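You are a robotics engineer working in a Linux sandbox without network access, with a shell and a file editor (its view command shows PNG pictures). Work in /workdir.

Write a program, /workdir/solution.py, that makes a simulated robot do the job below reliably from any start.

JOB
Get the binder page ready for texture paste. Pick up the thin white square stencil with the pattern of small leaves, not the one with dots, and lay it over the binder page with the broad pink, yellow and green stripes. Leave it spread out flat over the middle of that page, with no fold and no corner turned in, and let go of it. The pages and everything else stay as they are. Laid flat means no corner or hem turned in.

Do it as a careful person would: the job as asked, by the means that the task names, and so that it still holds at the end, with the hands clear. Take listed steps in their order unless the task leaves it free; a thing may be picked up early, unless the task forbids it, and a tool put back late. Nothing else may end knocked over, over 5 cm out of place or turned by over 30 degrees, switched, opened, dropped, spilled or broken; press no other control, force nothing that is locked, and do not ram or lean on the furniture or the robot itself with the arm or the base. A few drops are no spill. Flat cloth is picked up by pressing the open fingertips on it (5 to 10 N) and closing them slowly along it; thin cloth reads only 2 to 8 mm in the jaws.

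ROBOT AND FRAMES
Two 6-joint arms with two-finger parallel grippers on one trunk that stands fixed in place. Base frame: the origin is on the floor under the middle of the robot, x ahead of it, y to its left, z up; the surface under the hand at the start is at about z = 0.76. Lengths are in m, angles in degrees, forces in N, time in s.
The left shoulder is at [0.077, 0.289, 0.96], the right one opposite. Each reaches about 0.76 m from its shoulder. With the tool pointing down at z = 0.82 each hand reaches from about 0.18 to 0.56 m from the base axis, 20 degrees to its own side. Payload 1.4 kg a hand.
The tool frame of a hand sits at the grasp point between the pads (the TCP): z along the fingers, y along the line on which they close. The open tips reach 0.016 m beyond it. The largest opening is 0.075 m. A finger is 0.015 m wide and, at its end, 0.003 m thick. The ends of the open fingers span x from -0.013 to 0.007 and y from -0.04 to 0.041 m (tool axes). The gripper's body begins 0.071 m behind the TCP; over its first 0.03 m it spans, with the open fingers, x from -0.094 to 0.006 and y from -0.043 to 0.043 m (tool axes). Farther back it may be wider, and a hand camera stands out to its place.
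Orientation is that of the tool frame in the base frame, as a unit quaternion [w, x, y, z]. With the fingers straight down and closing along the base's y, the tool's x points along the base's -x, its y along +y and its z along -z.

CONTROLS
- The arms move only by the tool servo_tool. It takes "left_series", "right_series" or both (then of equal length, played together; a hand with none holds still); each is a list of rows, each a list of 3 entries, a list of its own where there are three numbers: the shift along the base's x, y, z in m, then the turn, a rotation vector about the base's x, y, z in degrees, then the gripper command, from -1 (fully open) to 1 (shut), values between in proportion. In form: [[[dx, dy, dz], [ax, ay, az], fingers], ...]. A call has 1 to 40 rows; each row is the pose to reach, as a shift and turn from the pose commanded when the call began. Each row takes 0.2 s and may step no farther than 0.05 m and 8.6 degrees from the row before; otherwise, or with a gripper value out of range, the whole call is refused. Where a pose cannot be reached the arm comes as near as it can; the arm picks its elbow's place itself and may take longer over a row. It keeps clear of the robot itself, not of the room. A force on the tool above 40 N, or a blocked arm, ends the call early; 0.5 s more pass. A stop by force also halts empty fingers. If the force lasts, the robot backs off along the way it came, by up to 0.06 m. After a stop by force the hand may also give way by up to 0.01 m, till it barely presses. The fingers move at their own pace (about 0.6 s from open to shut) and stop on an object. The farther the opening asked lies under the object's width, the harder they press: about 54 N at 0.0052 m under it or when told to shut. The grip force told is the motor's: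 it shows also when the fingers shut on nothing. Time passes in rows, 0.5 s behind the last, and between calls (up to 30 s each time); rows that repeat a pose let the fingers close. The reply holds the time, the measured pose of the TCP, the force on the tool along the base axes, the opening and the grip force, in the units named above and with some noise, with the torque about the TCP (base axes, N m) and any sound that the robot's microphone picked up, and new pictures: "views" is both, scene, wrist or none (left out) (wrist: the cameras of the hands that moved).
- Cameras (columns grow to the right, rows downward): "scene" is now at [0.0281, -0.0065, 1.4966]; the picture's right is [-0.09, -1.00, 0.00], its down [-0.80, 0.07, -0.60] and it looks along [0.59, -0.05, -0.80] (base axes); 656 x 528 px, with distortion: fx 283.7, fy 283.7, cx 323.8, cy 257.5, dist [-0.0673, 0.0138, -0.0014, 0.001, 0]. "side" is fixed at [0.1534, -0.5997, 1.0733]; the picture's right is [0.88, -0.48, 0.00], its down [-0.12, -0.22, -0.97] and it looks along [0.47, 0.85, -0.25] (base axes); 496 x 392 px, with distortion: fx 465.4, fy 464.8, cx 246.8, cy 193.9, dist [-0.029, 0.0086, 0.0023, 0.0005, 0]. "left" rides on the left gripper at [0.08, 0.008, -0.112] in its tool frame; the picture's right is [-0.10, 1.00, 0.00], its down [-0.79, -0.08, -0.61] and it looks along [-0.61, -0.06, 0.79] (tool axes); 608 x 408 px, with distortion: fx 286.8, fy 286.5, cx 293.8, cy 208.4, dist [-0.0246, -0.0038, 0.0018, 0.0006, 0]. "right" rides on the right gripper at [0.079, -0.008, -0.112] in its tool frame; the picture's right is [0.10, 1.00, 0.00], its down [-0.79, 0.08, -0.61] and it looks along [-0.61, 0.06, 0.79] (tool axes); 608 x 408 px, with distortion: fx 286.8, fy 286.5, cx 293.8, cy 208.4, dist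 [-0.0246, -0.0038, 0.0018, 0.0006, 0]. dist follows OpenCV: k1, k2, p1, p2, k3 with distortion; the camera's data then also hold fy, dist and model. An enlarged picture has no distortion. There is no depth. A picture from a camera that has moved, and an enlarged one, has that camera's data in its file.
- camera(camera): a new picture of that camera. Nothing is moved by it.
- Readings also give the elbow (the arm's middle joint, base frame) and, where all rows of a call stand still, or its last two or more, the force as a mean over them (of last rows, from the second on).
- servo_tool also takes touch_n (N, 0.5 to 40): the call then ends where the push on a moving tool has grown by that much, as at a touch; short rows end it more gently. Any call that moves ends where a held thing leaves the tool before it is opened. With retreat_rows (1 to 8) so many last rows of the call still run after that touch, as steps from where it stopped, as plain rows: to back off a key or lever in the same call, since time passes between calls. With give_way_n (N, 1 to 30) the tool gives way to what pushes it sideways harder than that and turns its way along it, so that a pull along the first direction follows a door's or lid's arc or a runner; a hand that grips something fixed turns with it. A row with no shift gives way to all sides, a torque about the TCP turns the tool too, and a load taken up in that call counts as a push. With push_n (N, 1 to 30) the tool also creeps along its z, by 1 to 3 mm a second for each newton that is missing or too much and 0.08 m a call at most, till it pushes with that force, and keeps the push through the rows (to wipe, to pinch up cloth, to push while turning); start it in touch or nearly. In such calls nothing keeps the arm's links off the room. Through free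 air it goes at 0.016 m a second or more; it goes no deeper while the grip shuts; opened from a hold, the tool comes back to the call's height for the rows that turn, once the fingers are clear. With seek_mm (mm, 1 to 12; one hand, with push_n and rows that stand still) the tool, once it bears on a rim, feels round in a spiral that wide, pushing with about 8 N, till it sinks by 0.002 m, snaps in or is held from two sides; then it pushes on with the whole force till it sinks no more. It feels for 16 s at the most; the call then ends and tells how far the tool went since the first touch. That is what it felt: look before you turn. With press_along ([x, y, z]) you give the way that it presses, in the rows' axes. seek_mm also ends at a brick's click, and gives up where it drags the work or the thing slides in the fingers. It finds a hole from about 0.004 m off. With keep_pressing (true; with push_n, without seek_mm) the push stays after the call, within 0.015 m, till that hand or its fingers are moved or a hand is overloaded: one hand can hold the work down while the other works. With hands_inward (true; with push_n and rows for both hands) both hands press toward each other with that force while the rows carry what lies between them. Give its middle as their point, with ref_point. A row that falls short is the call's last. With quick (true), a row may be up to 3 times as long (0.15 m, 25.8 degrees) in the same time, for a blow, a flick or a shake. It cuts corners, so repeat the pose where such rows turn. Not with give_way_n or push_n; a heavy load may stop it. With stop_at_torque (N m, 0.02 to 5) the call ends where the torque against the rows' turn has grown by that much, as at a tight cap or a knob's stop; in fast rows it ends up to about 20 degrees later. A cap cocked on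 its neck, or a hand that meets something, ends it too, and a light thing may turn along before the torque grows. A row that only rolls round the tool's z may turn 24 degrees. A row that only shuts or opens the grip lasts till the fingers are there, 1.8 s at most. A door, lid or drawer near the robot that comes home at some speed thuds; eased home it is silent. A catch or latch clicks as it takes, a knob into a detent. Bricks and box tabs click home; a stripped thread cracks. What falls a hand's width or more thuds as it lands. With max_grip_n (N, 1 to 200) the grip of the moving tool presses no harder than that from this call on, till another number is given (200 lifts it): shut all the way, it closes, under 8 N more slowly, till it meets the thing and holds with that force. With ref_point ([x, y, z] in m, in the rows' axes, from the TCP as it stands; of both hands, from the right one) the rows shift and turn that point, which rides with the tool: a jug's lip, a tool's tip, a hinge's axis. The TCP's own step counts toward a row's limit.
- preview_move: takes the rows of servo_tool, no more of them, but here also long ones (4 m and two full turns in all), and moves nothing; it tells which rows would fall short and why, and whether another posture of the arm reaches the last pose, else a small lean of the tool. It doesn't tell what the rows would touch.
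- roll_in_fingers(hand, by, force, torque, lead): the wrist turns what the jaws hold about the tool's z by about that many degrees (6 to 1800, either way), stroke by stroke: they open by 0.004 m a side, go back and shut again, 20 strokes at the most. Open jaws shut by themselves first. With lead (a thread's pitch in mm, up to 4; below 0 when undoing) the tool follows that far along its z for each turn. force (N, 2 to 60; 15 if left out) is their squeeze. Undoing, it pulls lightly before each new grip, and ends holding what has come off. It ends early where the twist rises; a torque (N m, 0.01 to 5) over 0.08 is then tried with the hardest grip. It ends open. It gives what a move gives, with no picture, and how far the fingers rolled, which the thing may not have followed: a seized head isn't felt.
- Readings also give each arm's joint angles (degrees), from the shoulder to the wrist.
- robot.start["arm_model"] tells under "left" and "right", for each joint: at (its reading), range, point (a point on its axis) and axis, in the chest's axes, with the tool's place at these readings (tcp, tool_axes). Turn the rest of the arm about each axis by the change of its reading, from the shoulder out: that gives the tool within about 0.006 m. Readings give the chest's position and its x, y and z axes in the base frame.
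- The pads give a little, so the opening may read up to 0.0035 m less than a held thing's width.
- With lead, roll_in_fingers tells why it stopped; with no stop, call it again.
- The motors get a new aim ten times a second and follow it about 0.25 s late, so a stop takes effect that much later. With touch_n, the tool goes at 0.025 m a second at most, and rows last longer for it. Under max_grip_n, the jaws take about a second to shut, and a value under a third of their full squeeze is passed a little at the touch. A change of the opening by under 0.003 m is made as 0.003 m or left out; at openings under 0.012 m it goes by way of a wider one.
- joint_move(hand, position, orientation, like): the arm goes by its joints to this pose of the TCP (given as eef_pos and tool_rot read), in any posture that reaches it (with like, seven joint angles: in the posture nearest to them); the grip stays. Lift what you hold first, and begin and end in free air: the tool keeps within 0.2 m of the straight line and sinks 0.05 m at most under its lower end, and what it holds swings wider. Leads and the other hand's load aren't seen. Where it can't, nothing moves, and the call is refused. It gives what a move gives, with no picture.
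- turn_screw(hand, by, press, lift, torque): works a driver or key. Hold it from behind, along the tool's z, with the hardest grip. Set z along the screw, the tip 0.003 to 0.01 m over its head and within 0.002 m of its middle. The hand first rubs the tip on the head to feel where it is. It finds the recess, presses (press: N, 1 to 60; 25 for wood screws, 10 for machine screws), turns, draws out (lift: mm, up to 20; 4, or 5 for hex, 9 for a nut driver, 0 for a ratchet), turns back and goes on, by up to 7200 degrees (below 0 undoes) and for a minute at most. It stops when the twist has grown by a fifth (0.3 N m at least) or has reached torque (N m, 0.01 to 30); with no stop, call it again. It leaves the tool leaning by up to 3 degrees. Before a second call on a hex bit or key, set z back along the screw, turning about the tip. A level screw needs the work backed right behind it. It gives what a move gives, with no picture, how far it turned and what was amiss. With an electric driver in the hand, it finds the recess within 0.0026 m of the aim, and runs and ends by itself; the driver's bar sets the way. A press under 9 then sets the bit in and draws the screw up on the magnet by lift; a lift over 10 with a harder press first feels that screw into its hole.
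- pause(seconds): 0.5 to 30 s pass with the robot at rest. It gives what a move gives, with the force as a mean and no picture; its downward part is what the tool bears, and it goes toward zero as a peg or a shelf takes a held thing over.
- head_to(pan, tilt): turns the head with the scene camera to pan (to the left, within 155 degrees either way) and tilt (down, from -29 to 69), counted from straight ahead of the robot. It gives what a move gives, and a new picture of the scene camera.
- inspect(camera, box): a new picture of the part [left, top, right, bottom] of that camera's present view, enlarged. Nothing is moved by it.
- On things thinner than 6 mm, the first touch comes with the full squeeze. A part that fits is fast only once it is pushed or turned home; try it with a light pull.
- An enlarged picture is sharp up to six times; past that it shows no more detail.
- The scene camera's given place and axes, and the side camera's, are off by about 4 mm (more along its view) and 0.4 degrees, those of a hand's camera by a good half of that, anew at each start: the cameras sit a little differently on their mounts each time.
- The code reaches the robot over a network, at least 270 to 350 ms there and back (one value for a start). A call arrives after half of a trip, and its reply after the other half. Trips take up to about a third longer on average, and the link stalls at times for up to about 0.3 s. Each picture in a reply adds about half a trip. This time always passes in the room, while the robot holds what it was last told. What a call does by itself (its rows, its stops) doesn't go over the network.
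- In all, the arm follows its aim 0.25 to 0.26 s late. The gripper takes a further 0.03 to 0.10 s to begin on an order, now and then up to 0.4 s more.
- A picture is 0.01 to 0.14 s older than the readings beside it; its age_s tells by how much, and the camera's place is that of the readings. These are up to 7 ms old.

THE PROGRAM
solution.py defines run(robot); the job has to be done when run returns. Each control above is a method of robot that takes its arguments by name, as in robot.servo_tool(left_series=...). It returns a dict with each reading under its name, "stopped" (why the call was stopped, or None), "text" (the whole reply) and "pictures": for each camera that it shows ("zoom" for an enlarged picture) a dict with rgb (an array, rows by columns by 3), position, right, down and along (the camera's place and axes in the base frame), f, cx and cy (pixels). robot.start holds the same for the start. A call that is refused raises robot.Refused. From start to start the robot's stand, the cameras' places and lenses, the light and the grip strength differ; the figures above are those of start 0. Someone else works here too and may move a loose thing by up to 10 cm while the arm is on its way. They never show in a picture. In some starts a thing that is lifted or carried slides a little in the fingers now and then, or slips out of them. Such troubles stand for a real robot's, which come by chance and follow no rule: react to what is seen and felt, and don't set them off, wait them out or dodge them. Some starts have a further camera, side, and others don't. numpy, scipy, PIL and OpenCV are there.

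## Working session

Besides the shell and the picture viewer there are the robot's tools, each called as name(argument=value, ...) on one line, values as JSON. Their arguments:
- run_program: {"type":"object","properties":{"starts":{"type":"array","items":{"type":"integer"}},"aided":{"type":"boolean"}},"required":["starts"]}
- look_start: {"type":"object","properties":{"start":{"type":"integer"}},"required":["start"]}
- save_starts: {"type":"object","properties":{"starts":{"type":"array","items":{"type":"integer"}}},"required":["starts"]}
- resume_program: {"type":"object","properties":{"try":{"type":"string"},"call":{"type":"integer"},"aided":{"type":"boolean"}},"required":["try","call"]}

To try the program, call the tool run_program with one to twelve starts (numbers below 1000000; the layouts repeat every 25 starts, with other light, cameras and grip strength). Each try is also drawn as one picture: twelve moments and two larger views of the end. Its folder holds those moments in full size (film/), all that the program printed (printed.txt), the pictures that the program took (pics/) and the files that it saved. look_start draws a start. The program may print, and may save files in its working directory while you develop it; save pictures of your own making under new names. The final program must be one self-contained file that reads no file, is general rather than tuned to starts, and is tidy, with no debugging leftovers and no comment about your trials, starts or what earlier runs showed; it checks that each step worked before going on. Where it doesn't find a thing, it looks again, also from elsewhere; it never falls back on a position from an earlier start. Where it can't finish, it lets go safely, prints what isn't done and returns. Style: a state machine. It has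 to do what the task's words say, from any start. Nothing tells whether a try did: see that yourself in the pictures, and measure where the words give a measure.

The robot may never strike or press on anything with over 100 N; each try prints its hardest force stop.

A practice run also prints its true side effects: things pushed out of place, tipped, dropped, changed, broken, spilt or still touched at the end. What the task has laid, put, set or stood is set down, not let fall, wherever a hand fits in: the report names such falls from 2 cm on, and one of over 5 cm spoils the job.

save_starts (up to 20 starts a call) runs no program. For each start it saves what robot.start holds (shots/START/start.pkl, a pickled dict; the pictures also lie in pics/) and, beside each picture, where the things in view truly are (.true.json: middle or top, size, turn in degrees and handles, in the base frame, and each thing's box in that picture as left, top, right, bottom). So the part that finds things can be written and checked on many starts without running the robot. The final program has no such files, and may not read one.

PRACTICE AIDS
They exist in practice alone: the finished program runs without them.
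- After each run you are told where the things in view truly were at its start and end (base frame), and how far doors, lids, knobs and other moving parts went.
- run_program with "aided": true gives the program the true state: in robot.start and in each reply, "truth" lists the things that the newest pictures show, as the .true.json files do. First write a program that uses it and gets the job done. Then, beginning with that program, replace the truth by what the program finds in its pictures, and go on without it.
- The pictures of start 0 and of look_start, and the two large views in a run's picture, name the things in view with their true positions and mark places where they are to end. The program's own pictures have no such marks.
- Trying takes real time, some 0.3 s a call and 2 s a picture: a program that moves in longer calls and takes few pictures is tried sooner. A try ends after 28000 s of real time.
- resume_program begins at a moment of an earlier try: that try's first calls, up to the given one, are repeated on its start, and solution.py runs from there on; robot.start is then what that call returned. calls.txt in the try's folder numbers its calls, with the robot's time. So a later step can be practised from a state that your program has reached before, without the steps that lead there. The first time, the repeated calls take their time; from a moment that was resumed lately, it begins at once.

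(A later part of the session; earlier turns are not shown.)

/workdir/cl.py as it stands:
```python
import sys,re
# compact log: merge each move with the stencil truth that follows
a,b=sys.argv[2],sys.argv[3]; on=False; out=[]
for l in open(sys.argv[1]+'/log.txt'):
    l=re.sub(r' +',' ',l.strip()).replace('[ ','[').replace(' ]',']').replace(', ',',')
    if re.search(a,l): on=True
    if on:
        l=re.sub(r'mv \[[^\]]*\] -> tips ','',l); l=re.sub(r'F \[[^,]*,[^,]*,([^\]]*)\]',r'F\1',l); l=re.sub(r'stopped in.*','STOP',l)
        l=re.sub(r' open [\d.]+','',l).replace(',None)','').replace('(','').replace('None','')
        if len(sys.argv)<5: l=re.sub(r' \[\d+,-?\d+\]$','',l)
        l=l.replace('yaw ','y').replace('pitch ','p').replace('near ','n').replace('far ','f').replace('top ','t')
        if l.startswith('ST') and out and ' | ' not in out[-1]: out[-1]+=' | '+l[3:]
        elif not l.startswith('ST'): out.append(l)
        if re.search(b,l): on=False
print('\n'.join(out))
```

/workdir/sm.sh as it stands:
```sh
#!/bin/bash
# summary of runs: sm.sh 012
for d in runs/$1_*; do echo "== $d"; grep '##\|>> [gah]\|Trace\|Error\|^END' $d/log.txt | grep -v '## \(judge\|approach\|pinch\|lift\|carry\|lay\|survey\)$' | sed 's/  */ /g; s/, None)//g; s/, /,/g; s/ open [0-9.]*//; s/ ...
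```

run_program(starts=[0,3,7,15,4,18], aided=true)

```text
start 0: the program ran to its end; ended at 99 s after 57 calls; force stops 0; side effects: none; picture: runs/017_start0/film.png
truly, at the start (base frame, m): leaf stencil middle [0.38, -0.15, 0.76], its own corners [[0.3, -0.077, 0.76], [0.307, -0.23, 0.76], [0.46, -0.223, 0.76], [0.453, -0.07, 0.76]], 100% lying open; spot of the striped binder page top [0.602, 0.016, 0.76], turned -90.0 degrees; jar lid middle [0.535, 0.173, 0.809], turned -78.0 degrees; texture paste jar middle [0.535, 0.173, 0.786], turned -78.0 degrees; heart print wing cutout middle [0.45, 0.281, 0.761], its own corners [[0.435, 0.302, 0.76], [0.426, 0.27, 0.761], [0.463, 0.247, 0.765], [0.477, 0.307, 0.76]], 100% lying open; tall verse card middle [0.32, -0.35, 0.76], its own corners [[0.263, -0.332, 0.76], [0.288, -0.4, 0.76], [0.377, -0.368, 0.76], [0.352, -0.3, 0.76]], 100% lying open; small lace butterfly middle [0.465, 0.29, 0.762], its own corners [[0.441, 0.31, 0.761], [0.441, 0.27, 0.762], [0.486, 0.261, 0.763], [0.491, 0.314, 0.761]], 100% lying open; seven-leaf sprig cutout middle [0.459, 0.308, 0.762], its own corners [[0.432, 0.326, 0.763], [0.441, 0.299, 0.762], [0.477, 0.291, 0.762], [0.486, 0.313, 0.762]], 100% lying open; long rose cutout middle [0.484, 0.298, 0.761], its own corners [[0.443, 0.326, 0.761], [0.471, 0.281, 0.761], [0.53, 0.276, 0.761], [0.466, 0.331, 0.761]], 100% lying open; thin-veined lace butterfly middle [0.493, 0.302, 0.762], its own corners [[0.473, 0.322, 0.763], [0.473, 0.286, 0.763], [0.513, 0.273, 0.762], [0.504, 0.335, 0.762]], 100% lying open; spotted lace butterfly middle [0.496, 0.302, 0.763], its own corners [[0.474, 0.322, 0.763], [0.474, 0.282, 0.763], [0.515, 0.264, 0.763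], [0.515, 0.34, 0.763]], 100% lying open; narrow heart print cutout middle [0.502, 0.3, 0.76], its own corners [[0.478, 0.321, 0.76], [0.491, 0.273, 0.76], [0.504, 0.273, 0.76], [0.54, 0.312, 0.76]], 100% lying open; word strip middle [0.557, 0.251, 0.762], its own corners [[0.51, 0.274, 0.761], [0.601, 0.221, 0.76], [0.605, 0.228, 0.76], [0.514, 0.281, 0.761]], 100% lying open; paste spatula middle [0.541, -0.322, 0.769], turned 6.0 degrees; long-winged lace butterfly middle [0.514, 0.313, 0.761], its own corners [[0.491, 0.33, 0.761], [0.496, 0.29, 0.762], [0.538, 0.29, 0.761], [0.529, 0.343, 0.762]], 100% lying open; rainbow binder page middle [0.605, -0.129, 0.761], its own corners [[0.5, -0.056, 0.761], [0.5, -0.202, 0.761], [0.71, -0.202, 0.761], [0.71, -0.057, 0.761]], 100% lying open
truly, at the end (base frame, m): leaf stencil middle [0.607, 0.017, 0.762], its own corners [[0.531, 0.092, 0.768], [0.532, -0.06, 0.765], [0.685, -0.058, 0.762], [0.682, 0.094, 0.761]], 100% lying open; spot of the striped binder page top [0.602, 0.016, 0.76], turned -90.0 degrees; tall verse card middle [0.32, -0.35, 0.76], its own corners [[0.263, -0.332, 0.76], [0.288, -0.4, 0.76], [0.377, -0.368, 0.76], [0.352, -0.3, 0.76]], 100% lying open; ink blending tool middle [0.47, -0.4, 0.797], turned -90.0 degrees; coral ink pad lid middle [0.462, -0.482, 0.773], turned -97.0 degrees; coral ink pad middle [0.462, -0.482, 0.767], turned -97.0 degrees; kraft card middle [0.5, 0.46, 0.761], its own corners [[0.452, 0.501, 0.761], [0.447, 0.426, 0.761], [0.548, 0.418, 0.761], [0.554, 0.494, 0.761]], 100% lying open; seven-leaf sprig cutout middle [0.459, 0.308, 0.762], its own corners [[0.432, 0.326, 0.763], [0.441, 0.299, 0.762], [0.477, 0.291, 0.762], [0.486, 0.313, 0.762]], 100% lying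 open; teal ink pad lid middle [0.457, -0.581, 0.773], turned -85.0 degrees; teal ink pad middle [0.457, -0.581, 0.767], turned -85.0 degrees; heart print wing cutout middle [0.45, 0.281, 0.761], its own corners [[0.435, 0.302, 0.76], [0.426, 0.27, 0.761], [0.463, 0.247, 0.765], [0.477, 0.307, 0.76]], 100% lying open; small lace butterfly middle [0.465, 0.29, 0.762], its own corners [[0.441, 0.31, 0.761], [0.441, 0.27, 0.762], [0.486, 0.261, 0.763], [0.491, 0.314, 0.761]], 100% lying open; long rose cutout middle [0.484, 0.298, 0.761], its own corners [[0.443, 0.326, 0.761], [0.471, 0.281, 0.761], [0.53, 0.276, 0.761], [0.466, 0.331, 0.761]], 100% lying open; thin-veined lace butterfly middle [0.493, 0.302, 0.762], its own corners [[0.473, 0.322, 0.763], [0.473, 0.286, 0.763], [0.513, 0.273, 0.762], [0.504, 0.335, 0.762]], 100% lying open; spotted lace butterfly middle [0.496, 0.302, 0.763], its own corners [[0.474, 0.322, 0.763], [0.474, 0.282, 0.763], [0.515, 0.264, 0.763], [0.515, 0.34, 0.763]], 100% lying open; paste spatula middle [0.541, -0.322, 0.769], turned 6.0 degrees

start 3: the program ran to its end; ended at 131 s after 79 calls; force stops 0; side effects: none; picture: runs/017_start3/film.png
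truly, at the start (base frame, m): leaf stencil middle [0.38, -0.15, 0.76], its own corners [[0.3, -0.077, 0.76], [0.307, -0.23, 0.76], [0.46, -0.223, 0.76], [0.453, -0.07, 0.76]], 100% lying open; spot of the striped binder page top [0.602, 0.016, 0.76], turned -90.0 degrees; jar lid middle [0.535, 0.173, 0.809], turned -78.0 degrees; heart print wing cutout middle [0.45, 0.281, 0.761], its own corners [[0.435, 0.302, 0.76], [0.426, 0.27, 0.761], [0.463, 0.247, 0.765], [0.477, 0.307, 0.76]], 100% lying open; tall verse card middle [0.32, -0.35, 0.76], its own corners [[0.263, -0.332, 0.76], [0.288, -0.4, 0.76], [0.377, -0.368, 0.76], [0.352, -0.3, 0.76]], 100% lying open; small lace butterfly middle [0.465, 0.29, 0.762], its own corners [[0.441, 0.31, 0.761], [0.441, 0.27, 0.762], [0.486, 0.261, 0.763], [0.491, 0.314, 0.761]], 100% lying open; texture paste jar middle [0.535, 0.173, 0.786], turned -78.0 degrees; seven-leaf sprig cutout middle [0.459, 0.308, 0.762], its own corners [[0.432, 0.326, 0.763], [0.441, 0.299, 0.762], [0.477, 0.291, 0.762], [0.486, 0.313, 0.762]], 100% lying open; long rose cutout middle [0.484, 0.298, 0.761], its own corners [[0.443, 0.326, 0.761], [0.471, 0.281, 0.761], [0.53, 0.276, 0.761], [0.466, 0.331, 0.761]], 100% lying open; thin-veined lace butterfly middle [0.493, 0.302, 0.762], its own corners [[0.473, 0.322, 0.763], [0.473, 0.286, 0.763], [0.513, 0.273, 0.762], [0.504, 0.335, 0.762]], 100% lying open; spotted lace butterfly middle [0.496, 0.302, 0.763], its own corners [[0.474, 0.322, 0.763], [0.474, 0.282, 0.763], [0.515, 0.264, 0.763], [0.515, 0.34, 0.763]], 100% lying open; narrow heart print cutout middle [0.502, 0.3, 0.76], its own corners [[0.478, 0.321, 0.76], [0.491, 0.273, 0.76], [0.504, 0.273, 0.76], [0.54, 0.312, 0.76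]], 100% lying open; long-winged lace butterfly middle [0.514, 0.313, 0.761], its own corners [[0.491, 0.33, 0.761], [0.496, 0.29, 0.762], [0.538, 0.29, 0.761], [0.529, 0.343, 0.762]], 100% lying open; word strip middle [0.557, 0.251, 0.762], its own corners [[0.51, 0.274, 0.761], [0.601, 0.221, 0.76], [0.605, 0.228, 0.76], [0.514, 0.281, 0.761]], 100% lying open; paste spatula middle [0.541, -0.322, 0.769], turned 6.0 degrees; ink blending tool middle [0.47, -0.4, 0.797], turned -90.0 degrees
truly, at the end (base frame, m): leaf stencil middle [0.605, 0.019, 0.762], its own corners [[0.528, 0.095, 0.765], [0.529, -0.058, 0.764], [0.681, -0.057, 0.762], [0.681, 0.095, 0.761]], 100% lying open; spot of the striped binder page top [0.602, 0.016, 0.76], turned -90.0 degrees; tall verse card middle [0.32, -0.35, 0.76], its own corners [[0.263, -0.332, 0.76], [0.288, -0.4, 0.76], [0.377, -0.368, 0.76], [0.352, -0.3, 0.76]], 100% lying open; ink blending tool middle [0.47, -0.4, 0.797], turned -90.0 degrees; coral ink pad lid middle [0.462, -0.482, 0.773], turned -97.0 degrees; coral ink pad middle [0.462, -0.482, 0.767], turned -97.0 degrees; teal ink pad lid middle [0.457, -0.581, 0.773], turned -85.0 degrees; kraft card middle [0.5, 0.46, 0.761], its own corners [[0.452, 0.501, 0.761], [0.447, 0.426, 0.761], [0.548, 0.418, 0.761], [0.554, 0.494, 0.761]], 100% lying open; seven-leaf sprig cutout middle [0.459, 0.308, 0.762], its own corners [[0.432, 0.326, 0.763], [0.441, 0.299, 0.762], [0.477, 0.291, 0.762], [0.486, 0.313, 0.762]], 100% lying open; teal ink pad middle [0.457, -0.581, 0.767], turned -85.0 degrees; heart print wing cutout middle [0.45, 0.281, 0.761], its own corners [[0.435, 0.302, 0.76], [0.426, 0.27, 0.761], [0.463, 0.247, 0.765], [0.477, 0.307, 0.76]],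 100% lying open; small lace butterfly middle [0.465, 0.29, 0.762], its own corners [[0.441, 0.31, 0.761], [0.441, 0.27, 0.762], [0.486, 0.261, 0.763], [0.491, 0.314, 0.761]], 100% lying open; long rose cutout middle [0.484, 0.298, 0.761], its own corners [[0.443, 0.326, 0.761], [0.471, 0.281, 0.761], [0.53, 0.276, 0.761], [0.466, 0.331, 0.761]], 100% lying open; thin-veined lace butterfly middle [0.493, 0.302, 0.762], its own corners [[0.473, 0.322, 0.763], [0.473, 0.286, 0.763], [0.513, 0.273, 0.762], [0.504, 0.335, 0.762]], 100% lying open; spotted lace butterfly middle [0.496, 0.302, 0.763], its own corners [[0.474, 0.322, 0.763], [0.474, 0.282, 0.763], [0.515, 0.264, 0.763], [0.515, 0.34, 0.763]], 100% lying open; paste spatula middle [0.541, -0.322, 0.769], turned 6.0 degrees

start 7: the program ran to its end; ended at 198 s after 134 calls; force stops 0; side effects: none; picture: runs/017_start7/film.png
truly, at the start (base frame, m): leaf stencil middle [0.38, -0.25, 0.76], its own corners [[0.3, -0.177, 0.76], [0.307, -0.33, 0.76], [0.46, -0.323, 0.76], [0.453, -0.17, 0.76]], 100% lying open; spot of the striped binder page top [0.602, -0.084, 0.76], turned -90.0 degrees; tall verse card middle [0.32, -0.45, 0.76], its own corners [[0.263, -0.432, 0.76], [0.288, -0.5, 0.76], [0.377, -0.468, 0.76], [0.352, -0.4, 0.76]], 100% lying open; heart print wing cutout middle [0.45, 0.181, 0.761], its own corners [[0.435, 0.202, 0.76], [0.426, 0.17, 0.761], [0.463, 0.147, 0.765], [0.477, 0.207, 0.76]], 100% lying open; jar lid middle [0.535, 0.073, 0.809], turned -78.0 degrees; small lace butterfly middle [0.465, 0.19, 0.762], its own corners [[0.441, 0.21, 0.761], [0.441, 0.17, 0.762], [0.486, 0.161, 0.763], [0.491, 0.214, 0.761]], 100% lying open; seven-leaf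 sprig cutout middle [0.459, 0.208, 0.762], its own corners [[0.432, 0.226, 0.763], [0.441, 0.199, 0.762], [0.477, 0.191, 0.762], [0.486, 0.213, 0.762]], 100% lying open; texture paste jar middle [0.535, 0.073, 0.786], turned -78.0 degrees; long rose cutout middle [0.484, 0.198, 0.761], its own corners [[0.443, 0.226, 0.761], [0.471, 0.181, 0.761], [0.53, 0.176, 0.761], [0.466, 0.231, 0.761]], 100% lying open; thin-veined lace butterfly middle [0.493, 0.202, 0.762], its own corners [[0.473, 0.222, 0.763], [0.473, 0.186, 0.763], [0.513, 0.173, 0.762], [0.504, 0.235, 0.762]], 100% lying open; spotted lace butterfly middle [0.496, 0.202, 0.763], its own corners [[0.474, 0.222, 0.763], [0.474, 0.182, 0.763], [0.515, 0.164, 0.763], [0.515, 0.24, 0.763]], 100% lying open; narrow heart print cutout middle [0.502, 0.2, 0.76], its own corners [[0.478, 0.221, 0.76], [0.491, 0.173, 0.76], [0.504, 0.173, 0.76], [0.54, 0.212, 0.76]], 100% lying open; paste spatula middle [0.541, -0.422, 0.769], turned 6.0 degrees; ink blending tool middle [0.47, -0.5, 0.797], turned -90.0 degrees; rainbow binder page middle [0.605, -0.229, 0.761], its own corners [[0.5, -0.156, 0.761], [0.5, -0.302, 0.761], [0.71, -0.302, 0.761], [0.71, -0.157, 0.761]], 100% lying open; long-winged lace butterfly middle [0.514, 0.213, 0.761], its own corners [[0.491, 0.23, 0.761], [0.496, 0.19, 0.762], [0.538, 0.19, 0.761], [0.529, 0.243, 0.762]], 100% lying open
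truly, at the end (base frame, m): leaf stencil middle [0.608, -0.083, 0.763], its own corners [[0.532, -0.009, 0.772], [0.534, -0.161, 0.767], [0.686, -0.158, 0.762], [0.682, -0.005, 0.762]], 100% lying open; spot of the striped binder page top [0.602, -0.084, 0.76], turned -90.0 degrees; tall verse card middle [0.32, -0.45, 0.76], its own corners [[0.263, -0.432, 0.76], [0.288, -0.5, 0.76], [0.377, -0.468, 0.76], [0.352, -0.4, 0.76]], 100% lying open; ink blending tool middle [0.47, -0.5, 0.797], turned -90.0 degrees; coral ink pad lid middle [0.462, -0.582, 0.773], turned -97.0 degrees; coral ink pad middle [0.462, -0.582, 0.767], turned -97.0 degrees; paste spatula middle [0.541, -0.422, 0.769], turned 6.0 degrees; kraft card middle [0.5, 0.36, 0.761], its own corners [[0.452, 0.401, 0.761], [0.447, 0.326, 0.761], [0.548, 0.318, 0.761], [0.554, 0.394, 0.761]], 100% lying open; blank binder page middle [0.54, 0.505, 0.76], its own corners [[0.434, 0.577, 0.76], [0.436, 0.429, 0.76], [0.646, 0.433, 0.76], [0.644, 0.581, 0.76]], 100% lying open; teal ink pad lid middle [0.457, -0.681, 0.773], turned -85.0 degrees; seven-leaf sprig cutout middle [0.459, 0.208, 0.762], its own corners [[0.432, 0.226, 0.763], [0.441, 0.199, 0.762], [0.477, 0.191, 0.762], [0.486, 0.213, 0.762]], 100% lying open; teal ink pad middle [0.457, -0.681, 0.767], turned -85.0 degrees; small lace butterfly middle [0.465, 0.19, 0.762], its own corners [[0.441, 0.21, 0.761], [0.441, 0.17, 0.762], [0.486, 0.161, 0.763], [0.491, 0.214, 0.761]], 100% lying open; heart print wing cutout middle [0.45, 0.181, 0.761], its own corners [[0.435, 0.202, 0.76], [0.426, 0.17, 0.761], [0.463, 0.147, 0.765], [0.477, 0.207, 0.76]], 100% lying open; long rose cutout middle [0.484, 0.198, 0.761], its own corners [[0.443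, 0.226, 0.761], [0.471, 0.181, 0.761], [0.53, 0.176, 0.761], [0.466, 0.231, 0.761]], 100% lying open; thin-veined lace butterfly middle [0.493, 0.202, 0.762], its own corners [[0.473, 0.222, 0.763], [0.473, 0.186, 0.763], [0.513, 0.173, 0.762], [0.504, 0.235, 0.762]], 100% lying open

start 15: the program ran to its end; ended at 94 s after 57 calls; force stops 0; side effects: none; picture: runs/017_start15/film.png
truly, at the start (base frame, m): leaf stencil middle [0.38, -0.25, 0.76], its own corners [[0.3, -0.177, 0.76], [0.307, -0.33, 0.76], [0.46, -0.323, 0.76], [0.453, -0.17, 0.76]], 100% lying open; spot of the striped binder page top [0.602, -0.084, 0.76], turned -90.0 degrees; heart print wing cutout middle [0.45, 0.181, 0.761], its own corners [[0.435, 0.202, 0.76], [0.426, 0.17, 0.761], [0.463, 0.147, 0.765], [0.477, 0.207, 0.76]], 100% lying open; jar lid middle [0.535, 0.073, 0.809], turned -78.0 degrees; small lace butterfly middle [0.465, 0.19, 0.762], its own corners [[0.441, 0.21, 0.761], [0.441, 0.17, 0.762], [0.486, 0.161, 0.763], [0.491, 0.214, 0.761]], 100% lying open; seven-leaf sprig cutout middle [0.459, 0.208, 0.762], its own corners [[0.432, 0.226, 0.763], [0.441, 0.199, 0.762], [0.477, 0.191, 0.762], [0.486, 0.213, 0.762]], 100% lying open; long rose cutout middle [0.484, 0.198, 0.761], its own corners [[0.443, 0.226, 0.761], [0.471, 0.181, 0.761], [0.53, 0.176, 0.761], [0.466, 0.231, 0.761]], 100% lying open; texture paste jar middle [0.535, 0.073, 0.786], turned -78.0 degrees; tall verse card middle [0.32, -0.45, 0.76], its own corners [[0.263, -0.432, 0.76], [0.288, -0.5, 0.76], [0.377, -0.468, 0.76], [0.352, -0.4, 0.76]], 100% lying open; thin-veined lace butterfly middle [0.493, 0.202, 0.762], its own corners [[0.473, 0.222, 0.763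], [0.473, 0.186, 0.763], [0.513, 0.173, 0.762], [0.504, 0.235, 0.762]], 100% lying open; rainbow binder page middle [0.605, -0.229, 0.761], its own corners [[0.5, -0.156, 0.761], [0.5, -0.302, 0.761], [0.71, -0.302, 0.761], [0.71, -0.157, 0.761]], 100% lying open; spotted lace butterfly middle [0.496, 0.202, 0.763], its own corners [[0.474, 0.222, 0.763], [0.474, 0.182, 0.763], [0.515, 0.164, 0.763], [0.515, 0.24, 0.763]], 100% lying open; narrow heart print cutout middle [0.502, 0.2, 0.76], its own corners [[0.478, 0.221, 0.76], [0.491, 0.173, 0.76], [0.504, 0.173, 0.76], [0.54, 0.212, 0.76]], 100% lying open; striped binder page middle [0.602, -0.084, 0.761], its own corners [[0.495, -0.013, 0.761], [0.5, -0.161, 0.762], [0.709, -0.154, 0.761], [0.704, -0.006, 0.761]], 100% lying open; long-winged lace butterfly middle [0.514, 0.213, 0.761], its own corners [[0.491, 0.23, 0.761], [0.496, 0.19, 0.762], [0.538, 0.19, 0.761], [0.529, 0.243, 0.762]], 100% lying open; paste spatula middle [0.541, -0.422, 0.769], turned 6.0 degrees
truly, at the end (base frame, m): leaf stencil middle [0.605, -0.084, 0.763], its own corners [[0.526, -0.011, 0.771], [0.532, -0.163, 0.767], [0.684, -0.157, 0.762], [0.677, -0.005, 0.762]], 100% lying open; spot of the striped binder page top [0.602, -0.084, 0.76], turned -90.0 degrees; tall verse card middle [0.32, -0.45, 0.76], its own corners [[0.263, -0.432, 0.76], [0.288, -0.5, 0.76], [0.377, -0.468, 0.76], [0.352, -0.4, 0.76]], 100% lying open; ink blending tool middle [0.47, -0.5, 0.797], turned -90.0 degrees; coral ink pad lid middle [0.462, -0.582, 0.773], turned -97.0 degrees; coral ink pad middle [0.462, -0.582, 0.767], turned -97.0 degrees; kraft card middle [0.5, 0.36, 0.761], its own corners [[0.452, 0.401, 0.761], [0.447, 0.326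, 0.761], [0.548, 0.318, 0.761], [0.554, 0.394, 0.761]], 100% lying open; paste spatula middle [0.541, -0.422, 0.769], turned 6.0 degrees; blank binder page middle [0.54, 0.505, 0.76], its own corners [[0.434, 0.577, 0.76], [0.436, 0.429, 0.76], [0.646, 0.433, 0.76], [0.644, 0.581, 0.76]], 100% lying open; seven-leaf sprig cutout middle [0.459, 0.208, 0.762], its own corners [[0.432, 0.226, 0.763], [0.441, 0.199, 0.762], [0.477, 0.191, 0.762], [0.486, 0.213, 0.762]], 100% lying open; teal ink pad lid middle [0.457, -0.681, 0.773], turned -85.0 degrees; teal ink pad middle [0.457, -0.681, 0.767], turned -85.0 degrees; small lace butterfly middle [0.465, 0.19, 0.762], its own corners [[0.441, 0.21, 0.761], [0.441, 0.17, 0.762], [0.486, 0.161, 0.763], [0.491, 0.214, 0.761]], 100% lying open; heart print wing cutout middle [0.45, 0.181, 0.761], its own corners [[0.435, 0.202, 0.76], [0.426, 0.17, 0.761], [0.463, 0.147, 0.765], [0.477, 0.207, 0.76]], 100% lying open; long rose cutout middle [0.484, 0.198, 0.761], its own corners [[0.443, 0.226, 0.761], [0.471, 0.181, 0.761], [0.53, 0.176, 0.761], [0.466, 0.231, 0.761]], 100% lying open; thin-veined lace butterfly middle [0.493, 0.202, 0.762], its own corners [[0.473, 0.222, 0.763], [0.473, 0.186, 0.763], [0.513, 0.173, 0.762], [0.504, 0.235, 0.762]], 100% lying open

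start 4: the program ran to its end; ended at 93 s after 56 calls; force stops 0; side effects: none; picture: runs/017_start4/film.png
truly, at the start (base frame, m): leaf stencil middle [0.38, -0.25, 0.76], its own corners [[0.3, -0.177, 0.76], [0.307, -0.33, 0.76], [0.46, -0.323, 0.76], [0.453, -0.17, 0.76]], 100% lying open; spot of the striped binder page top [0.602, -0.084, 0.76], turned -90.0 degrees; heart print wing cutout middle [0.45, 0.181, 0.761], its own corners [[0.435, 0.202, 0.76], [0.426, 0.17, 0.761], [0.463, 0.147, 0.765], [0.477, 0.207, 0.76]], 100% lying open; jar lid middle [0.535, 0.073, 0.809], turned -78.0 degrees; small lace butterfly middle [0.465, 0.19, 0.762], its own corners [[0.441, 0.21, 0.761], [0.441, 0.17, 0.762], [0.486, 0.161, 0.763], [0.491, 0.214, 0.761]], 100% lying open; seven-leaf sprig cutout middle [0.459, 0.208, 0.762], its own corners [[0.432, 0.226, 0.763], [0.441, 0.199, 0.762], [0.477, 0.191, 0.762], [0.486, 0.213, 0.762]], 100% lying open; texture paste jar middle [0.535, 0.073, 0.786], turned -78.0 degrees; long rose cutout middle [0.484, 0.198, 0.761], its own corners [[0.443, 0.226, 0.761], [0.471, 0.181, 0.761], [0.53, 0.176, 0.761], [0.466, 0.231, 0.761]], 100% lying open; thin-veined lace butterfly middle [0.493, 0.202, 0.762], its own corners [[0.473, 0.222, 0.763], [0.473, 0.186, 0.763], [0.513, 0.173, 0.762], [0.504, 0.235, 0.762]], 100% lying open; spotted lace butterfly middle [0.496, 0.202, 0.763], its own corners [[0.474, 0.222, 0.763], [0.474, 0.182, 0.763], [0.515, 0.164, 0.763], [0.515, 0.24, 0.763]], 100% lying open; narrow heart print cutout middle [0.502, 0.2, 0.76], its own corners [[0.478, 0.221, 0.76], [0.491, 0.173, 0.76], [0.504, 0.173, 0.76], [0.54, 0.212, 0.76]], 100% lying open; tall verse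 card middle [0.32, -0.45, 0.76], its own corners [[0.263, -0.432, 0.76], [0.288, -0.5, 0.76], [0.377, -0.468, 0.76], [0.352, -0.4, 0.76]], 100% lying open; long-winged lace butterfly middle [0.514, 0.213, 0.761], its own corners [[0.491, 0.23, 0.761], [0.496, 0.19, 0.762], [0.538, 0.19, 0.761], [0.529, 0.243, 0.762]], 100% lying open; word strip middle [0.557, 0.151, 0.762], its own corners [[0.51, 0.174, 0.761], [0.601, 0.121, 0.76], [0.605, 0.128, 0.76], [0.514, 0.181, 0.761]], 100% lying open; wide rose spray cutout middle [0.577, 0.143, 0.761], its own corners [[0.554, 0.169, 0.761], [0.558, 0.125, 0.76], [0.593, 0.108, 0.762], [0.598, 0.155, 0.76]], 100% lying open; paste spatula middle [0.541, -0.422, 0.769], turned 6.0 degrees
truly, at the end (base frame, m): leaf stencil middle [0.602, -0.088, 0.762], its own corners [[0.524, -0.013, 0.766], [0.527, -0.165, 0.764], [0.68, -0.162, 0.762], [0.676, -0.01, 0.761]], 100% lying open; spot of the striped binder page top [0.602, -0.084, 0.76], turned -90.0 degrees; tall verse card middle [0.32, -0.45, 0.76], its own corners [[0.263, -0.432, 0.76], [0.288, -0.5, 0.76], [0.377, -0.468, 0.76], [0.352, -0.4, 0.76]], 100% lying open; ink blending tool middle [0.47, -0.5, 0.797], turned -90.0 degrees; coral ink pad lid middle [0.462, -0.582, 0.773], turned -97.0 degrees; coral ink pad middle [0.462, -0.582, 0.767], turned -97.0 degrees; paste spatula middle [0.541, -0.422, 0.769], turned 6.0 degrees; kraft card middle [0.5, 0.36, 0.761], its own corners [[0.452, 0.401, 0.761], [0.447, 0.326, 0.761], [0.548, 0.318, 0.761], [0.554, 0.394, 0.761]], 100% lying open; blank binder page middle [0.54, 0.505, 0.76], its own corners [[0.434, 0.577, 0.76], [0.436, 0.429, 0.76], [0.646, 0.433, 0.76], [0.644, 0.581, 0.76]], 100% lying open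; teal ink pad lid middle [0.457, -0.681, 0.773], turned -85.0 degrees; seven-leaf sprig cutout middle [0.459, 0.208, 0.762], its own corners [[0.432, 0.226, 0.763], [0.441, 0.199, 0.762], [0.477, 0.191, 0.762], [0.486, 0.213, 0.762]], 100% lying open; teal ink pad middle [0.457, -0.681, 0.767], turned -85.0 degrees; small lace butterfly middle [0.465, 0.19, 0.762], its own corners [[0.441, 0.21, 0.761], [0.441, 0.17, 0.762], [0.486, 0.161, 0.763], [0.491, 0.214, 0.761]], 100% lying open; heart print wing cutout middle [0.45, 0.181, 0.761], its own corners [[0.435, 0.202, 0.76], [0.426, 0.17, 0.761], [0.463, 0.147, 0.765], [0.477, 0.207, 0.76]], 100% lying open; long rose cutout middle [0.484, 0.198, 0.761], its own corners [[0.443, 0.226, 0.761], [0.471, 0.181, 0.761], [0.53, 0.176, 0.761], [0.466, 0.231, 0.761]], 100% lying open; thin-veined lace butterfly middle [0.493, 0.202, 0.762], its own corners [[0.473, 0.222, 0.763], [0.473, 0.186, 0.763], [0.513, 0.173, 0.762], [0.504, 0.235, 0.762]], 100% lying open

start 18: the program ran to its end; ended at 90 s after 56 calls; force stops 0; side effects: none; picture: runs/017_start18/film.png
truly, at the start (base frame, m): leaf stencil middle [0.38, -0.2, 0.76], its own corners [[0.3, -0.127, 0.76], [0.307, -0.28, 0.76], [0.46, -0.273, 0.76], [0.453, -0.12, 0.76]], 100% lying open; spot of the striped binder page top [0.602, -0.034, 0.76], turned -90.0 degrees; heart print wing cutout middle [0.45, 0.231, 0.761], its own corners [[0.435, 0.252, 0.76], [0.426, 0.22, 0.761], [0.463, 0.197, 0.765], [0.477, 0.257, 0.76]], 100% lying open; small lace butterfly middle [0.465, 0.24, 0.762], its own corners [[0.441, 0.26, 0.761], [0.441, 0.22, 0.762], [0.486, 0.211, 0.763], [0.491, 0.265, 0.761]], 100% lying open; jar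 lid middle [0.535, 0.123, 0.809], turned -78.0 degrees; seven-leaf sprig cutout middle [0.459, 0.258, 0.762], its own corners [[0.432, 0.276, 0.763], [0.441, 0.25, 0.762], [0.477, 0.241, 0.762], [0.486, 0.263, 0.762]], 100% lying open; tall verse card middle [0.32, -0.4, 0.76], its own corners [[0.263, -0.382, 0.76], [0.288, -0.45, 0.76], [0.377, -0.418, 0.76], [0.352, -0.35, 0.76]], 100% lying open; long rose cutout middle [0.484, 0.248, 0.761], its own corners [[0.443, 0.276, 0.761], [0.471, 0.231, 0.761], [0.53, 0.226, 0.761], [0.466, 0.281, 0.761]], 100% lying open; texture paste jar middle [0.535, 0.123, 0.786], turned -78.0 degrees; thin-veined lace butterfly middle [0.493, 0.252, 0.762], its own corners [[0.472, 0.272, 0.763], [0.472, 0.237, 0.763], [0.513, 0.223, 0.762], [0.504, 0.285, 0.762]], 100% lying open; spotted lace butterfly middle [0.496, 0.252, 0.763], its own corners [[0.474, 0.272, 0.763], [0.474, 0.232, 0.763], [0.515, 0.214, 0.763], [0.515, 0.29, 0.763]], 100% lying open; narrow heart print cutout middle [0.502, 0.251, 0.76], its own corners [[0.477, 0.271, 0.76], [0.491, 0.223, 0.76], [0.504, 0.223, 0.76], [0.54, 0.262, 0.76]], 100% lying open; paste spatula middle [0.542, -0.372, 0.769], turned 6.0 degrees; long-winged lace butterfly middle [0.514, 0.263, 0.761], its own corners [[0.491, 0.28, 0.761], [0.496, 0.24, 0.762], [0.538, 0.24, 0.761], [0.529, 0.294, 0.762]], 100% lying open; ink blending tool middle [0.47, -0.45, 0.797], turned -90.0 degrees; word strip middle [0.557, 0.201, 0.762], its own corners [[0.51, 0.224, 0.761], [0.601, 0.171, 0.76], [0.605, 0.178, 0.76], [0.514, 0.231, 0.761]], 100% lying open
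truly, at the end (base frame, m): leaf stencil middle [0.605, -0.032, 0.762], its own corners [[0.527, 0.041, 0.766], [0.531, -0.111, 0.765], [0.683, -0.106, 0.762], [0.679, 0.046, 0.761]], 100% lying open; spot of the striped binder page top [0.602, -0.034, 0.76], turned -90.0 degrees; tall verse card middle [0.32, -0.4, 0.76], its own corners [[0.263, -0.382, 0.76], [0.288, -0.45, 0.76], [0.377, -0.418, 0.76], [0.352, -0.35, 0.76]], 100% lying open; ink blending tool middle [0.47, -0.45, 0.797], turned -90.0 degrees; coral ink pad lid middle [0.462, -0.532, 0.773], turned -97.0 degrees; coral ink pad middle [0.462, -0.532, 0.767], turned -97.0 degrees; kraft card middle [0.5, 0.41, 0.761], its own corners [[0.452, 0.451, 0.761], [0.446, 0.376, 0.761], [0.548, 0.369, 0.761], [0.554, 0.444, 0.761]], 100% lying open; paste spatula middle [0.542, -0.372, 0.769], turned 6.0 degrees; teal ink pad lid middle [0.457, -0.631, 0.773], turned -85.0 degrees; seven-leaf sprig cutout middle [0.459, 0.258, 0.762], its own corners [[0.432, 0.276, 0.763], [0.441, 0.25, 0.762], [0.477, 0.241, 0.762], [0.486, 0.263, 0.762]], 100% lying open; teal ink pad middle [0.457, -0.631, 0.767], turned -85.0 degrees; heart print wing cutout middle [0.45, 0.231, 0.761], its own corners [[0.435, 0.252, 0.76], [0.426, 0.22, 0.761], [0.463, 0.197, 0.765], [0.477, 0.257, 0.76]], 100% lying open; small lace butterfly middle [0.465, 0.24, 0.762], its own corners [[0.441, 0.26, 0.761], [0.441, 0.22, 0.762], [0.486, 0.211, 0.763], [0.491, 0.265, 0.761]], 100% lying open; long rose cutout middle [0.484, 0.248, 0.761], its own corners [[0.443, 0.276, 0.761], [0.471, 0.231, 0.761], [0.53, 0.226, 0.761], [0.466, 0.281, 0.761]], 100% lying open; blank binder page middle [0.54, 0.555, 0.76], its own corners [[0.434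, 0.627, 0.76], [0.436, 0.479, 0.76], [0.646, 0.483, 0.76], [0.644, 0.631, 0.76]], 100% lying open; thin-veined lace butterfly middle [0.493, 0.252, 0.762], its own corners [[0.472, 0.272, 0.763], [0.472, 0.237, 0.763], [0.513, 0.223, 0.762], [0.504, 0.285, 0.762]], 100% lying open
```

```bash
cd /workdir && ./sm.sh 017 30
```

```text
== runs/017_start0
## press
## drawn L10.8 R9.4 roll 0.20 want 0.00 F 11.7
 grip [37.4 -0.6] -0.1
 after lift ST [377,-149,118] y5 p0 n39 f115 cz [92,82,83,91] t155 [602,16]
 held lay ST [599,16,50] y3 p-1 n38 f115 cz [24,14,13,22] t87 [602,16]
 after lay ST [607,17,2] y1 p-2 n152 f152 cz [8,5,2,1] t10 [602,16]
## done: the stencil lies 7 mm from the page's middle,flat within 5 mm
END {'rai': [605,-129],'str': [602,16],'bla': [540,605]}
== runs/017_start15
## press
## drawn L10.7 R9.2 roll -0.08 want 0.00 F 11.3
 grip [37.3 -0.7] -0.2
 after lift ST [373,-249,118] y3 p-1 n44 f113 cz [92,83,81,90] t155 [602,-84]
 held lay ST [602,-85,54] y3 p-1 n43 f112 cz [28,18,16,26] t91 [602,-84]
 after lay ST [605,-84,3] y2 p-3 n152 f152 cz [11,7,2,2] t11 [602,-84]
## done: the stencil lies 4 mm from the page's middle,flat within 3 mm
END {'bla': [540,505],'rai': [604,-230],'str': [602,-84]}
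== runs/017_start18
## press
## drawn L10.3 R10.4 roll -0.05 want 0.00 F 12.0
 grip [37.9 -0.8] 0.0
 after lift ST [373,-202,121] y4 p-1 n33 f109 cz [89,91,88,88] t160 [602,-34]
 held lay ST [603,-36,60] y2 p-0 n33 f109 cz [28,29,27,29] t99 [602,-34]
 after lay ST [605,-32,2] y2 p-2 n152 f152 cz [6,5,2,1] t10 [602,-33]
## done: the stencil lies 4 mm from the page's middle,flat within 3 mm
END {'bla': [540,555],'rai': [605,-179],'str': [602,-33]}
== runs/017_start3
## press
## drawn L5.4 R10.1 roll 0.07 want 0.00 F 12.1
 grip [38.8 -0.2] -0.4
## back_off
## press
## drawn L7.9 R9.8 roll 0.24 want -0.29 F 11.8
 grip [38.5 -0.5] -1.0
 after lift ST [377,-147,120] y4 p0 n37 f117 cz [91,85,83,93] t157 [602,16]
 held lay ST [602,21,63] y3 p1 n38 f117 cz [34,26,26,39] t99 [602,16]
 after lay ST [605,19,2] y0 p-1 n153 f152 cz [5,4,2,1] t9 [602,16]
## done: the stencil lies 5 mm from the page's middle,flat within 4 mm
END {'rai': [605,-129],'str': [602,16],'bla': [540,605]}
== runs/017_start4
## press
## drawn L11.0 R7.1 roll 0.20 want 0.00 F 12.7
 grip [37.6 -0.2] 0.2
 after lift ST [372,-251,125] y3 p-0 n41 f114 cz [98,90,90,96] t162 [602,-84]
 held lay ST [600,-85,58] y2 p0 n40 f114 cz [31,22,23,31] t95 [602,-84]
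 after lay ST [602,-88,2] y1 p-1 n152 f152 cz [6,4,2,1] t9 [602,-84]
## done: the stencil lies 4 mm from the page's middle,flat within 3 mm
END {'bla': [540,505],'rai': [605,-229],'str': [602,-84]}
== runs/017_start7
## press
## drawn L4.3 R9.9 roll -0.19 want 0.00 F 11.7
 grip [40.6 -0.6] -0.0
## back_off
## press
## drawn L9.4 R10.1 roll -0.24 want -0.34 F 13.1
 grip [37.5 0.8] 0.1
 after lift ST [378,-247,0] y5 p0 n152 f152 cz [0,0,0,0] t0 [602,-84]
## press
## drawn L5.8 R9.7 roll -0.19 want -0.34 F 11.4
 grip [38.9 -1.9] -0.3
## back_off
## press
## drawn L10.8 R8.4 roll -0.20 want -0.58 F 12.0
 grip [38.7 -0.3] 0.4
 after lift ST [372,-244,116] y6 p0 n42 f113 cz [89,80,81,89] t153 [602,-84]
 held lay ST [603,-85,58] y2 p1 n42 f113 cz [31,20,23,32] t94 [602,-84]
 after lay ST [608,-83,3] y1 p-3 n152 f153 cz [12,7,2,2] t12 [596,-93]
## done: the stencil lies 17 mm from the page's middle,flat within 7 mm
END {'bla': [540,505],'rai': [605,-229],'str': [596,-93]}
```

View /workdir/runs/017_start7/film.png

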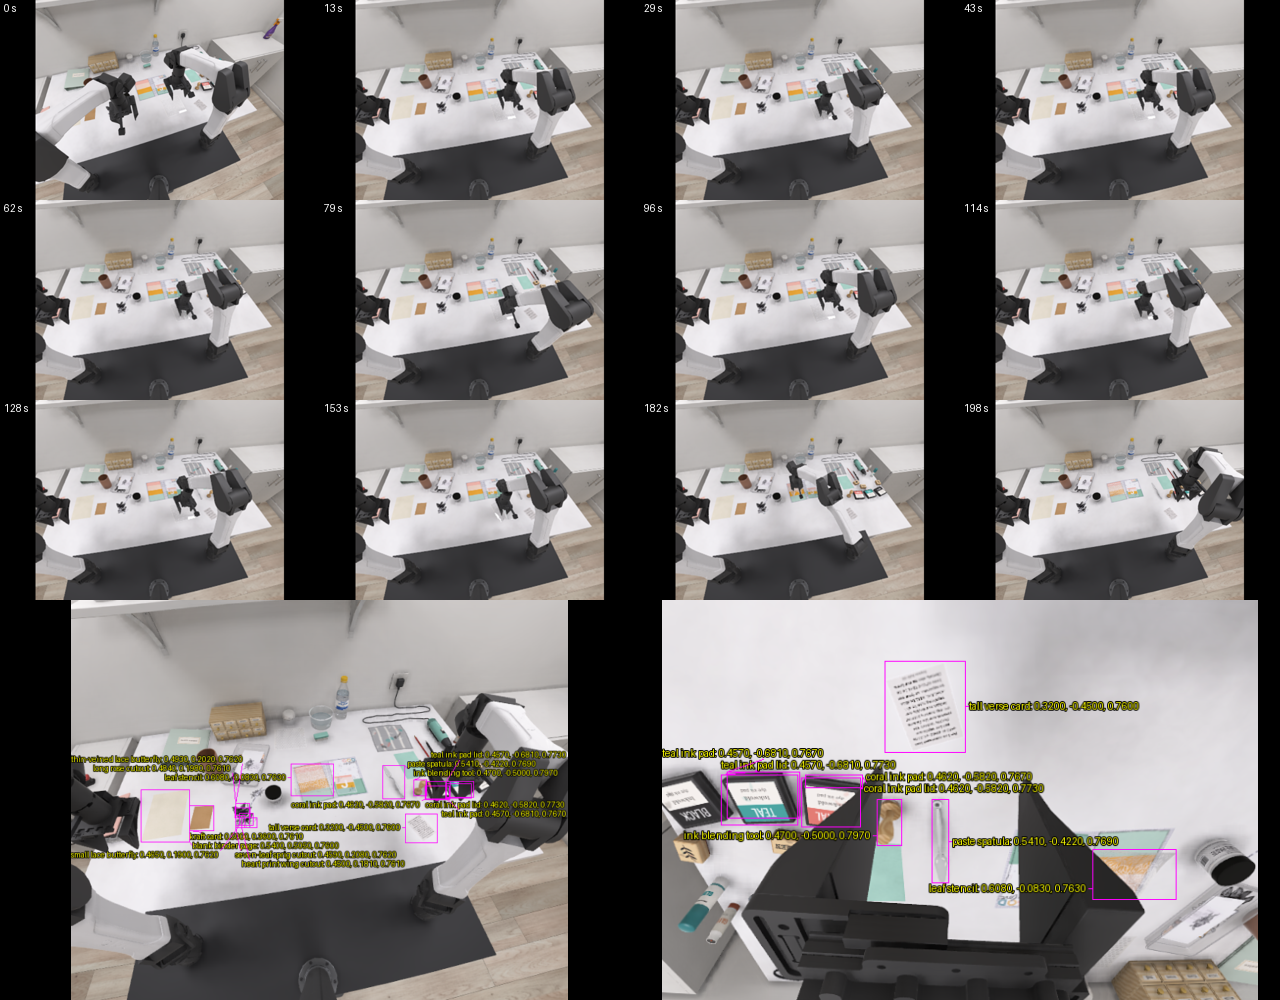

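```bash
cd /workdir && python3 cl.py runs/017_start7 '## lay' 'after lay' p; echo; python3 cl.py runs/017_start7 'drawn L9.4' 'after lift' | head -30; echo; python3 cl.py runs/017_start7 'drawn L10.8' 'after lift' | head -30
```

```text
## lay
122 [565.4 -96. 43.] [1.1 21.2 -0.3] F0.1 w 25.5 0.4 | [599,-88,33] y3 p-1 n46 f115 cz [7,1,1,2] t70 [597,-91]
123 [565.3 -95.7 43.1] [1.1 21.2 -0.2] F-0.9 w 37.7 0.3 | [599,-88,32] y1 p-2 n68 f128 cz [11,2,1,1] t70 [596,-93]
124 [569.3 -93.6 43.3] [0.9 22.2 0.1] F1.6 w 37.7 0.3 | [603,-87,32] y0 p-3 n68 f130 cz [13,3,1,1] t71 [596,-93]
125 [571.2 -91.1 34.3] [1. 22.8 0.3] F1.1 w 37.7 0.6 | [606,-85,27] y3 p0 n78 f133 cz [1,1,1,1] t60 [596,-93]
126 [569. -93.2 18.1] [1. 21.9 0.1] F1.0 w 75.1 0.1 | [608,-83,3] y1 p-3 n152 f153 cz [12,7,2,2] t12 [596,-93]
127 [569. -93.2 18.2] [1. 21.9 0.1] F1.6 w 75.1 0.0
128 [546.1 -95.7 91.1] [1.3 20.5 -0.2] F-2.6 w 75.1 0.0
>> after lay ST [608,-83,3] y1 p-3 n152 f153 cz [12,7,2,2] t12 [596,-93]

## drawn L9.4 R10.1 roll -0.24 want -0.34 F 13.1
43 [345.7 -260.3 5.2] [2.6 -0. -0.2] F-0.1 w 52.2 1.1 | [379,-248,5] y3 p0 n128 f151 cz [0,0,1,1] t26
>> grip [37.5 0.8] 0.1
## lift
44 [343. -259.9 6.5] [2.6 -0.6 -0.2] F-0.3 w 47.7 0.8 | [377,-248,7] y3 p0 n120 f150 cz [0,0,1,1] t30
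45 [342.4 -259.9 8.4] [2.6 -0.8 -0.2] F-1.4 w 47.4 0.1 | [378,-247,0] y5 p0 n152 f152 cz [0,0,0,0] t0
46 [343.3 -259.8 11.1] [2.7 -0.4 -0.3] F-2.3 w 44.4 0.0
47 [342.5 -259.9 13.9] [2.7 -0.5 -0.3] F-2.7 w 44.4 0.1
48 [340.8 -260. 18.4] [2.7 -1. -0.4] F-1.5 w 41.4 0.1
49 [340.5 -260.1 23.5] [2.7 -1. -0.4] F-3.7 w 41.4 0.1
50 [341.7 -260.3 27.7] [2.6 -0.6 -0.3] F-1.9 w 38.5 0.0
51 [343.8 -259.9 31.4] [3.5 21.6 -0.9] F-1.3 w 38.5 0.1
52 [344.1 -259.4 35.4] [3.5 22. -0.9] F-1.8 w 35.5 0.1
53 [341.2 -260.4 38.2] [3.6 21.2 -1.3] F-2.6 w 32.6 0.2
54 [342.5 -259.6 43.2] [3.6 21.2 -1.1] F-2.9 w 32.6 0.2
55 [341.8 -260. 48.9] [3.6 21.6 -1.2] F-2.4 w 29.6 0.0
56 [341.2 -260. 52.9] [3.6 21.2 -1.3] F-2.0 w 26.6 0.1
57 [343.4 -259.2 140.2] [3.7 21.2 -1.2] F-2.4 w 26.6 0.0
58 sight True [345.5 -259.1 129.9] [1.9 21.2 -0.7] off [-0.3 -16.6 -7.4]
>> after lift ST [378,-247,0] y5 p0 n152 f152 cz [0,0,0,0] t0

## drawn L10.8 R8.4 roll -0.20 want -0.58 F 12.0
99 [341.8 -254.4 3.4] [3.9 0. -0.3] F0.0 w 52.5 1.4 | [377,-245,5] y5 p1 n134 f151 cz [0,0,1,2] t21
>> grip [38.7 -0.3] 0.4
## lift
100 [340.6 -254.6 5.3] [3.9 -0.2 -0.3] F0.3 w 49.6 0.7 | [376,-245,6] y5 p0 n129 f151 cz [0,0,1,1] t25
101 [338.9 -255.5 6.3] [3.9 -0.7 -0.4] F-2.0 w 47.0 0.7 | [374,-246,7] y5 p0 n125 f151 cz [0,0,1,1] t27
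102 [338.1 -255.5 8.8] [3.9 -0.7 -0.4] F-2.2 w 47.0 1.2 | [373,-246,8] y5 p0 n124 f151 cz [0,0,1,1] t30
103 [336.7 -255.2 12.] [3.9 -1.1 -0.5] F-1.9 w 44.0 1.2 | [372,-246,10] y5 p0 n118 f149 cz [0,0,1,1] t34
104 [336.7 -255.2 14.1] [3.9 -1.1 -0.5] F-2.6 w 44.0 0.8 | [372,-246,12] y5 p0 n117 f147 cz [0,0,1,0] t35
105 [337.6 -255.6 20.1] [3.8 -1. -0.5] F-1.6 w 41.4 1.1 | [372,-245,16] y6 p0 n109 f143 cz [0,0,1,0] t42
106 [338.9 -255.2 26.1] [3.7 -0.5 -0.4] F-1.7 w 37.0 0.7 | [373,-246,20] y4 p0 n96 f137 cz [0,0,0,0] t49
107 [338.3 -255.7 30.1] [3.6 -0.9 -0.5] F-2.2 w 37.4 0.6 | [373,-246,23] y5 p0 n91 f134 cz [0,0,0,0] t54
108 [341.4 -255.6 33.4] [4.9 21.6 -1.3] F-1.3 w 37.4 0.3 | [376,-247,20] y5 p0 n98 f137 cz [0,0,0,0] t46
109 [340.7 -255.3 36.5] [4.9 21.9 -1.3] F-2.4 w 34.4 0.4 | [375,-246,22] y6 p0 n92 f134 cz [0,0,0,1] t50
110 [338.5 -256. 40.] [4.9 21.3 -1.4] F-2.1 w 31.4 0.2 | [372,-246,24] y6 p0 n82 f131 cz [0,0,0,0] t54
111 [338.1 -255.6 45.7] [5. 21.3 -1.4] F-2.6 w 28.5 1.0 | [372,-246,27] y6 p0 n66 f126 cz [0,0,0,0] t61
112 [337.6 -255.7 50.9] [5. 21.2 -1.3] F-2.7 w 25.5 0.2 | [371,-246,31] y7 p0 n52 f117 cz [3,0,2,1] t67
113 [338.2 -255.5 137.7] [5.1 20.9 -1.4] F-3.2 w 25.5 0.0 | [372,-244,116] y6 p0 n42 f113 cz [89,80,81,89] t153
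114 sight False [338.2 -255.5 137.7] [5.1 20.9 -1.4] off [-2.1 -17. 2.6]
114 flaps True False
>> after lift ST [372,-244,116] y6 p0 n42 f113 cz [89,80,81,89] t153
```

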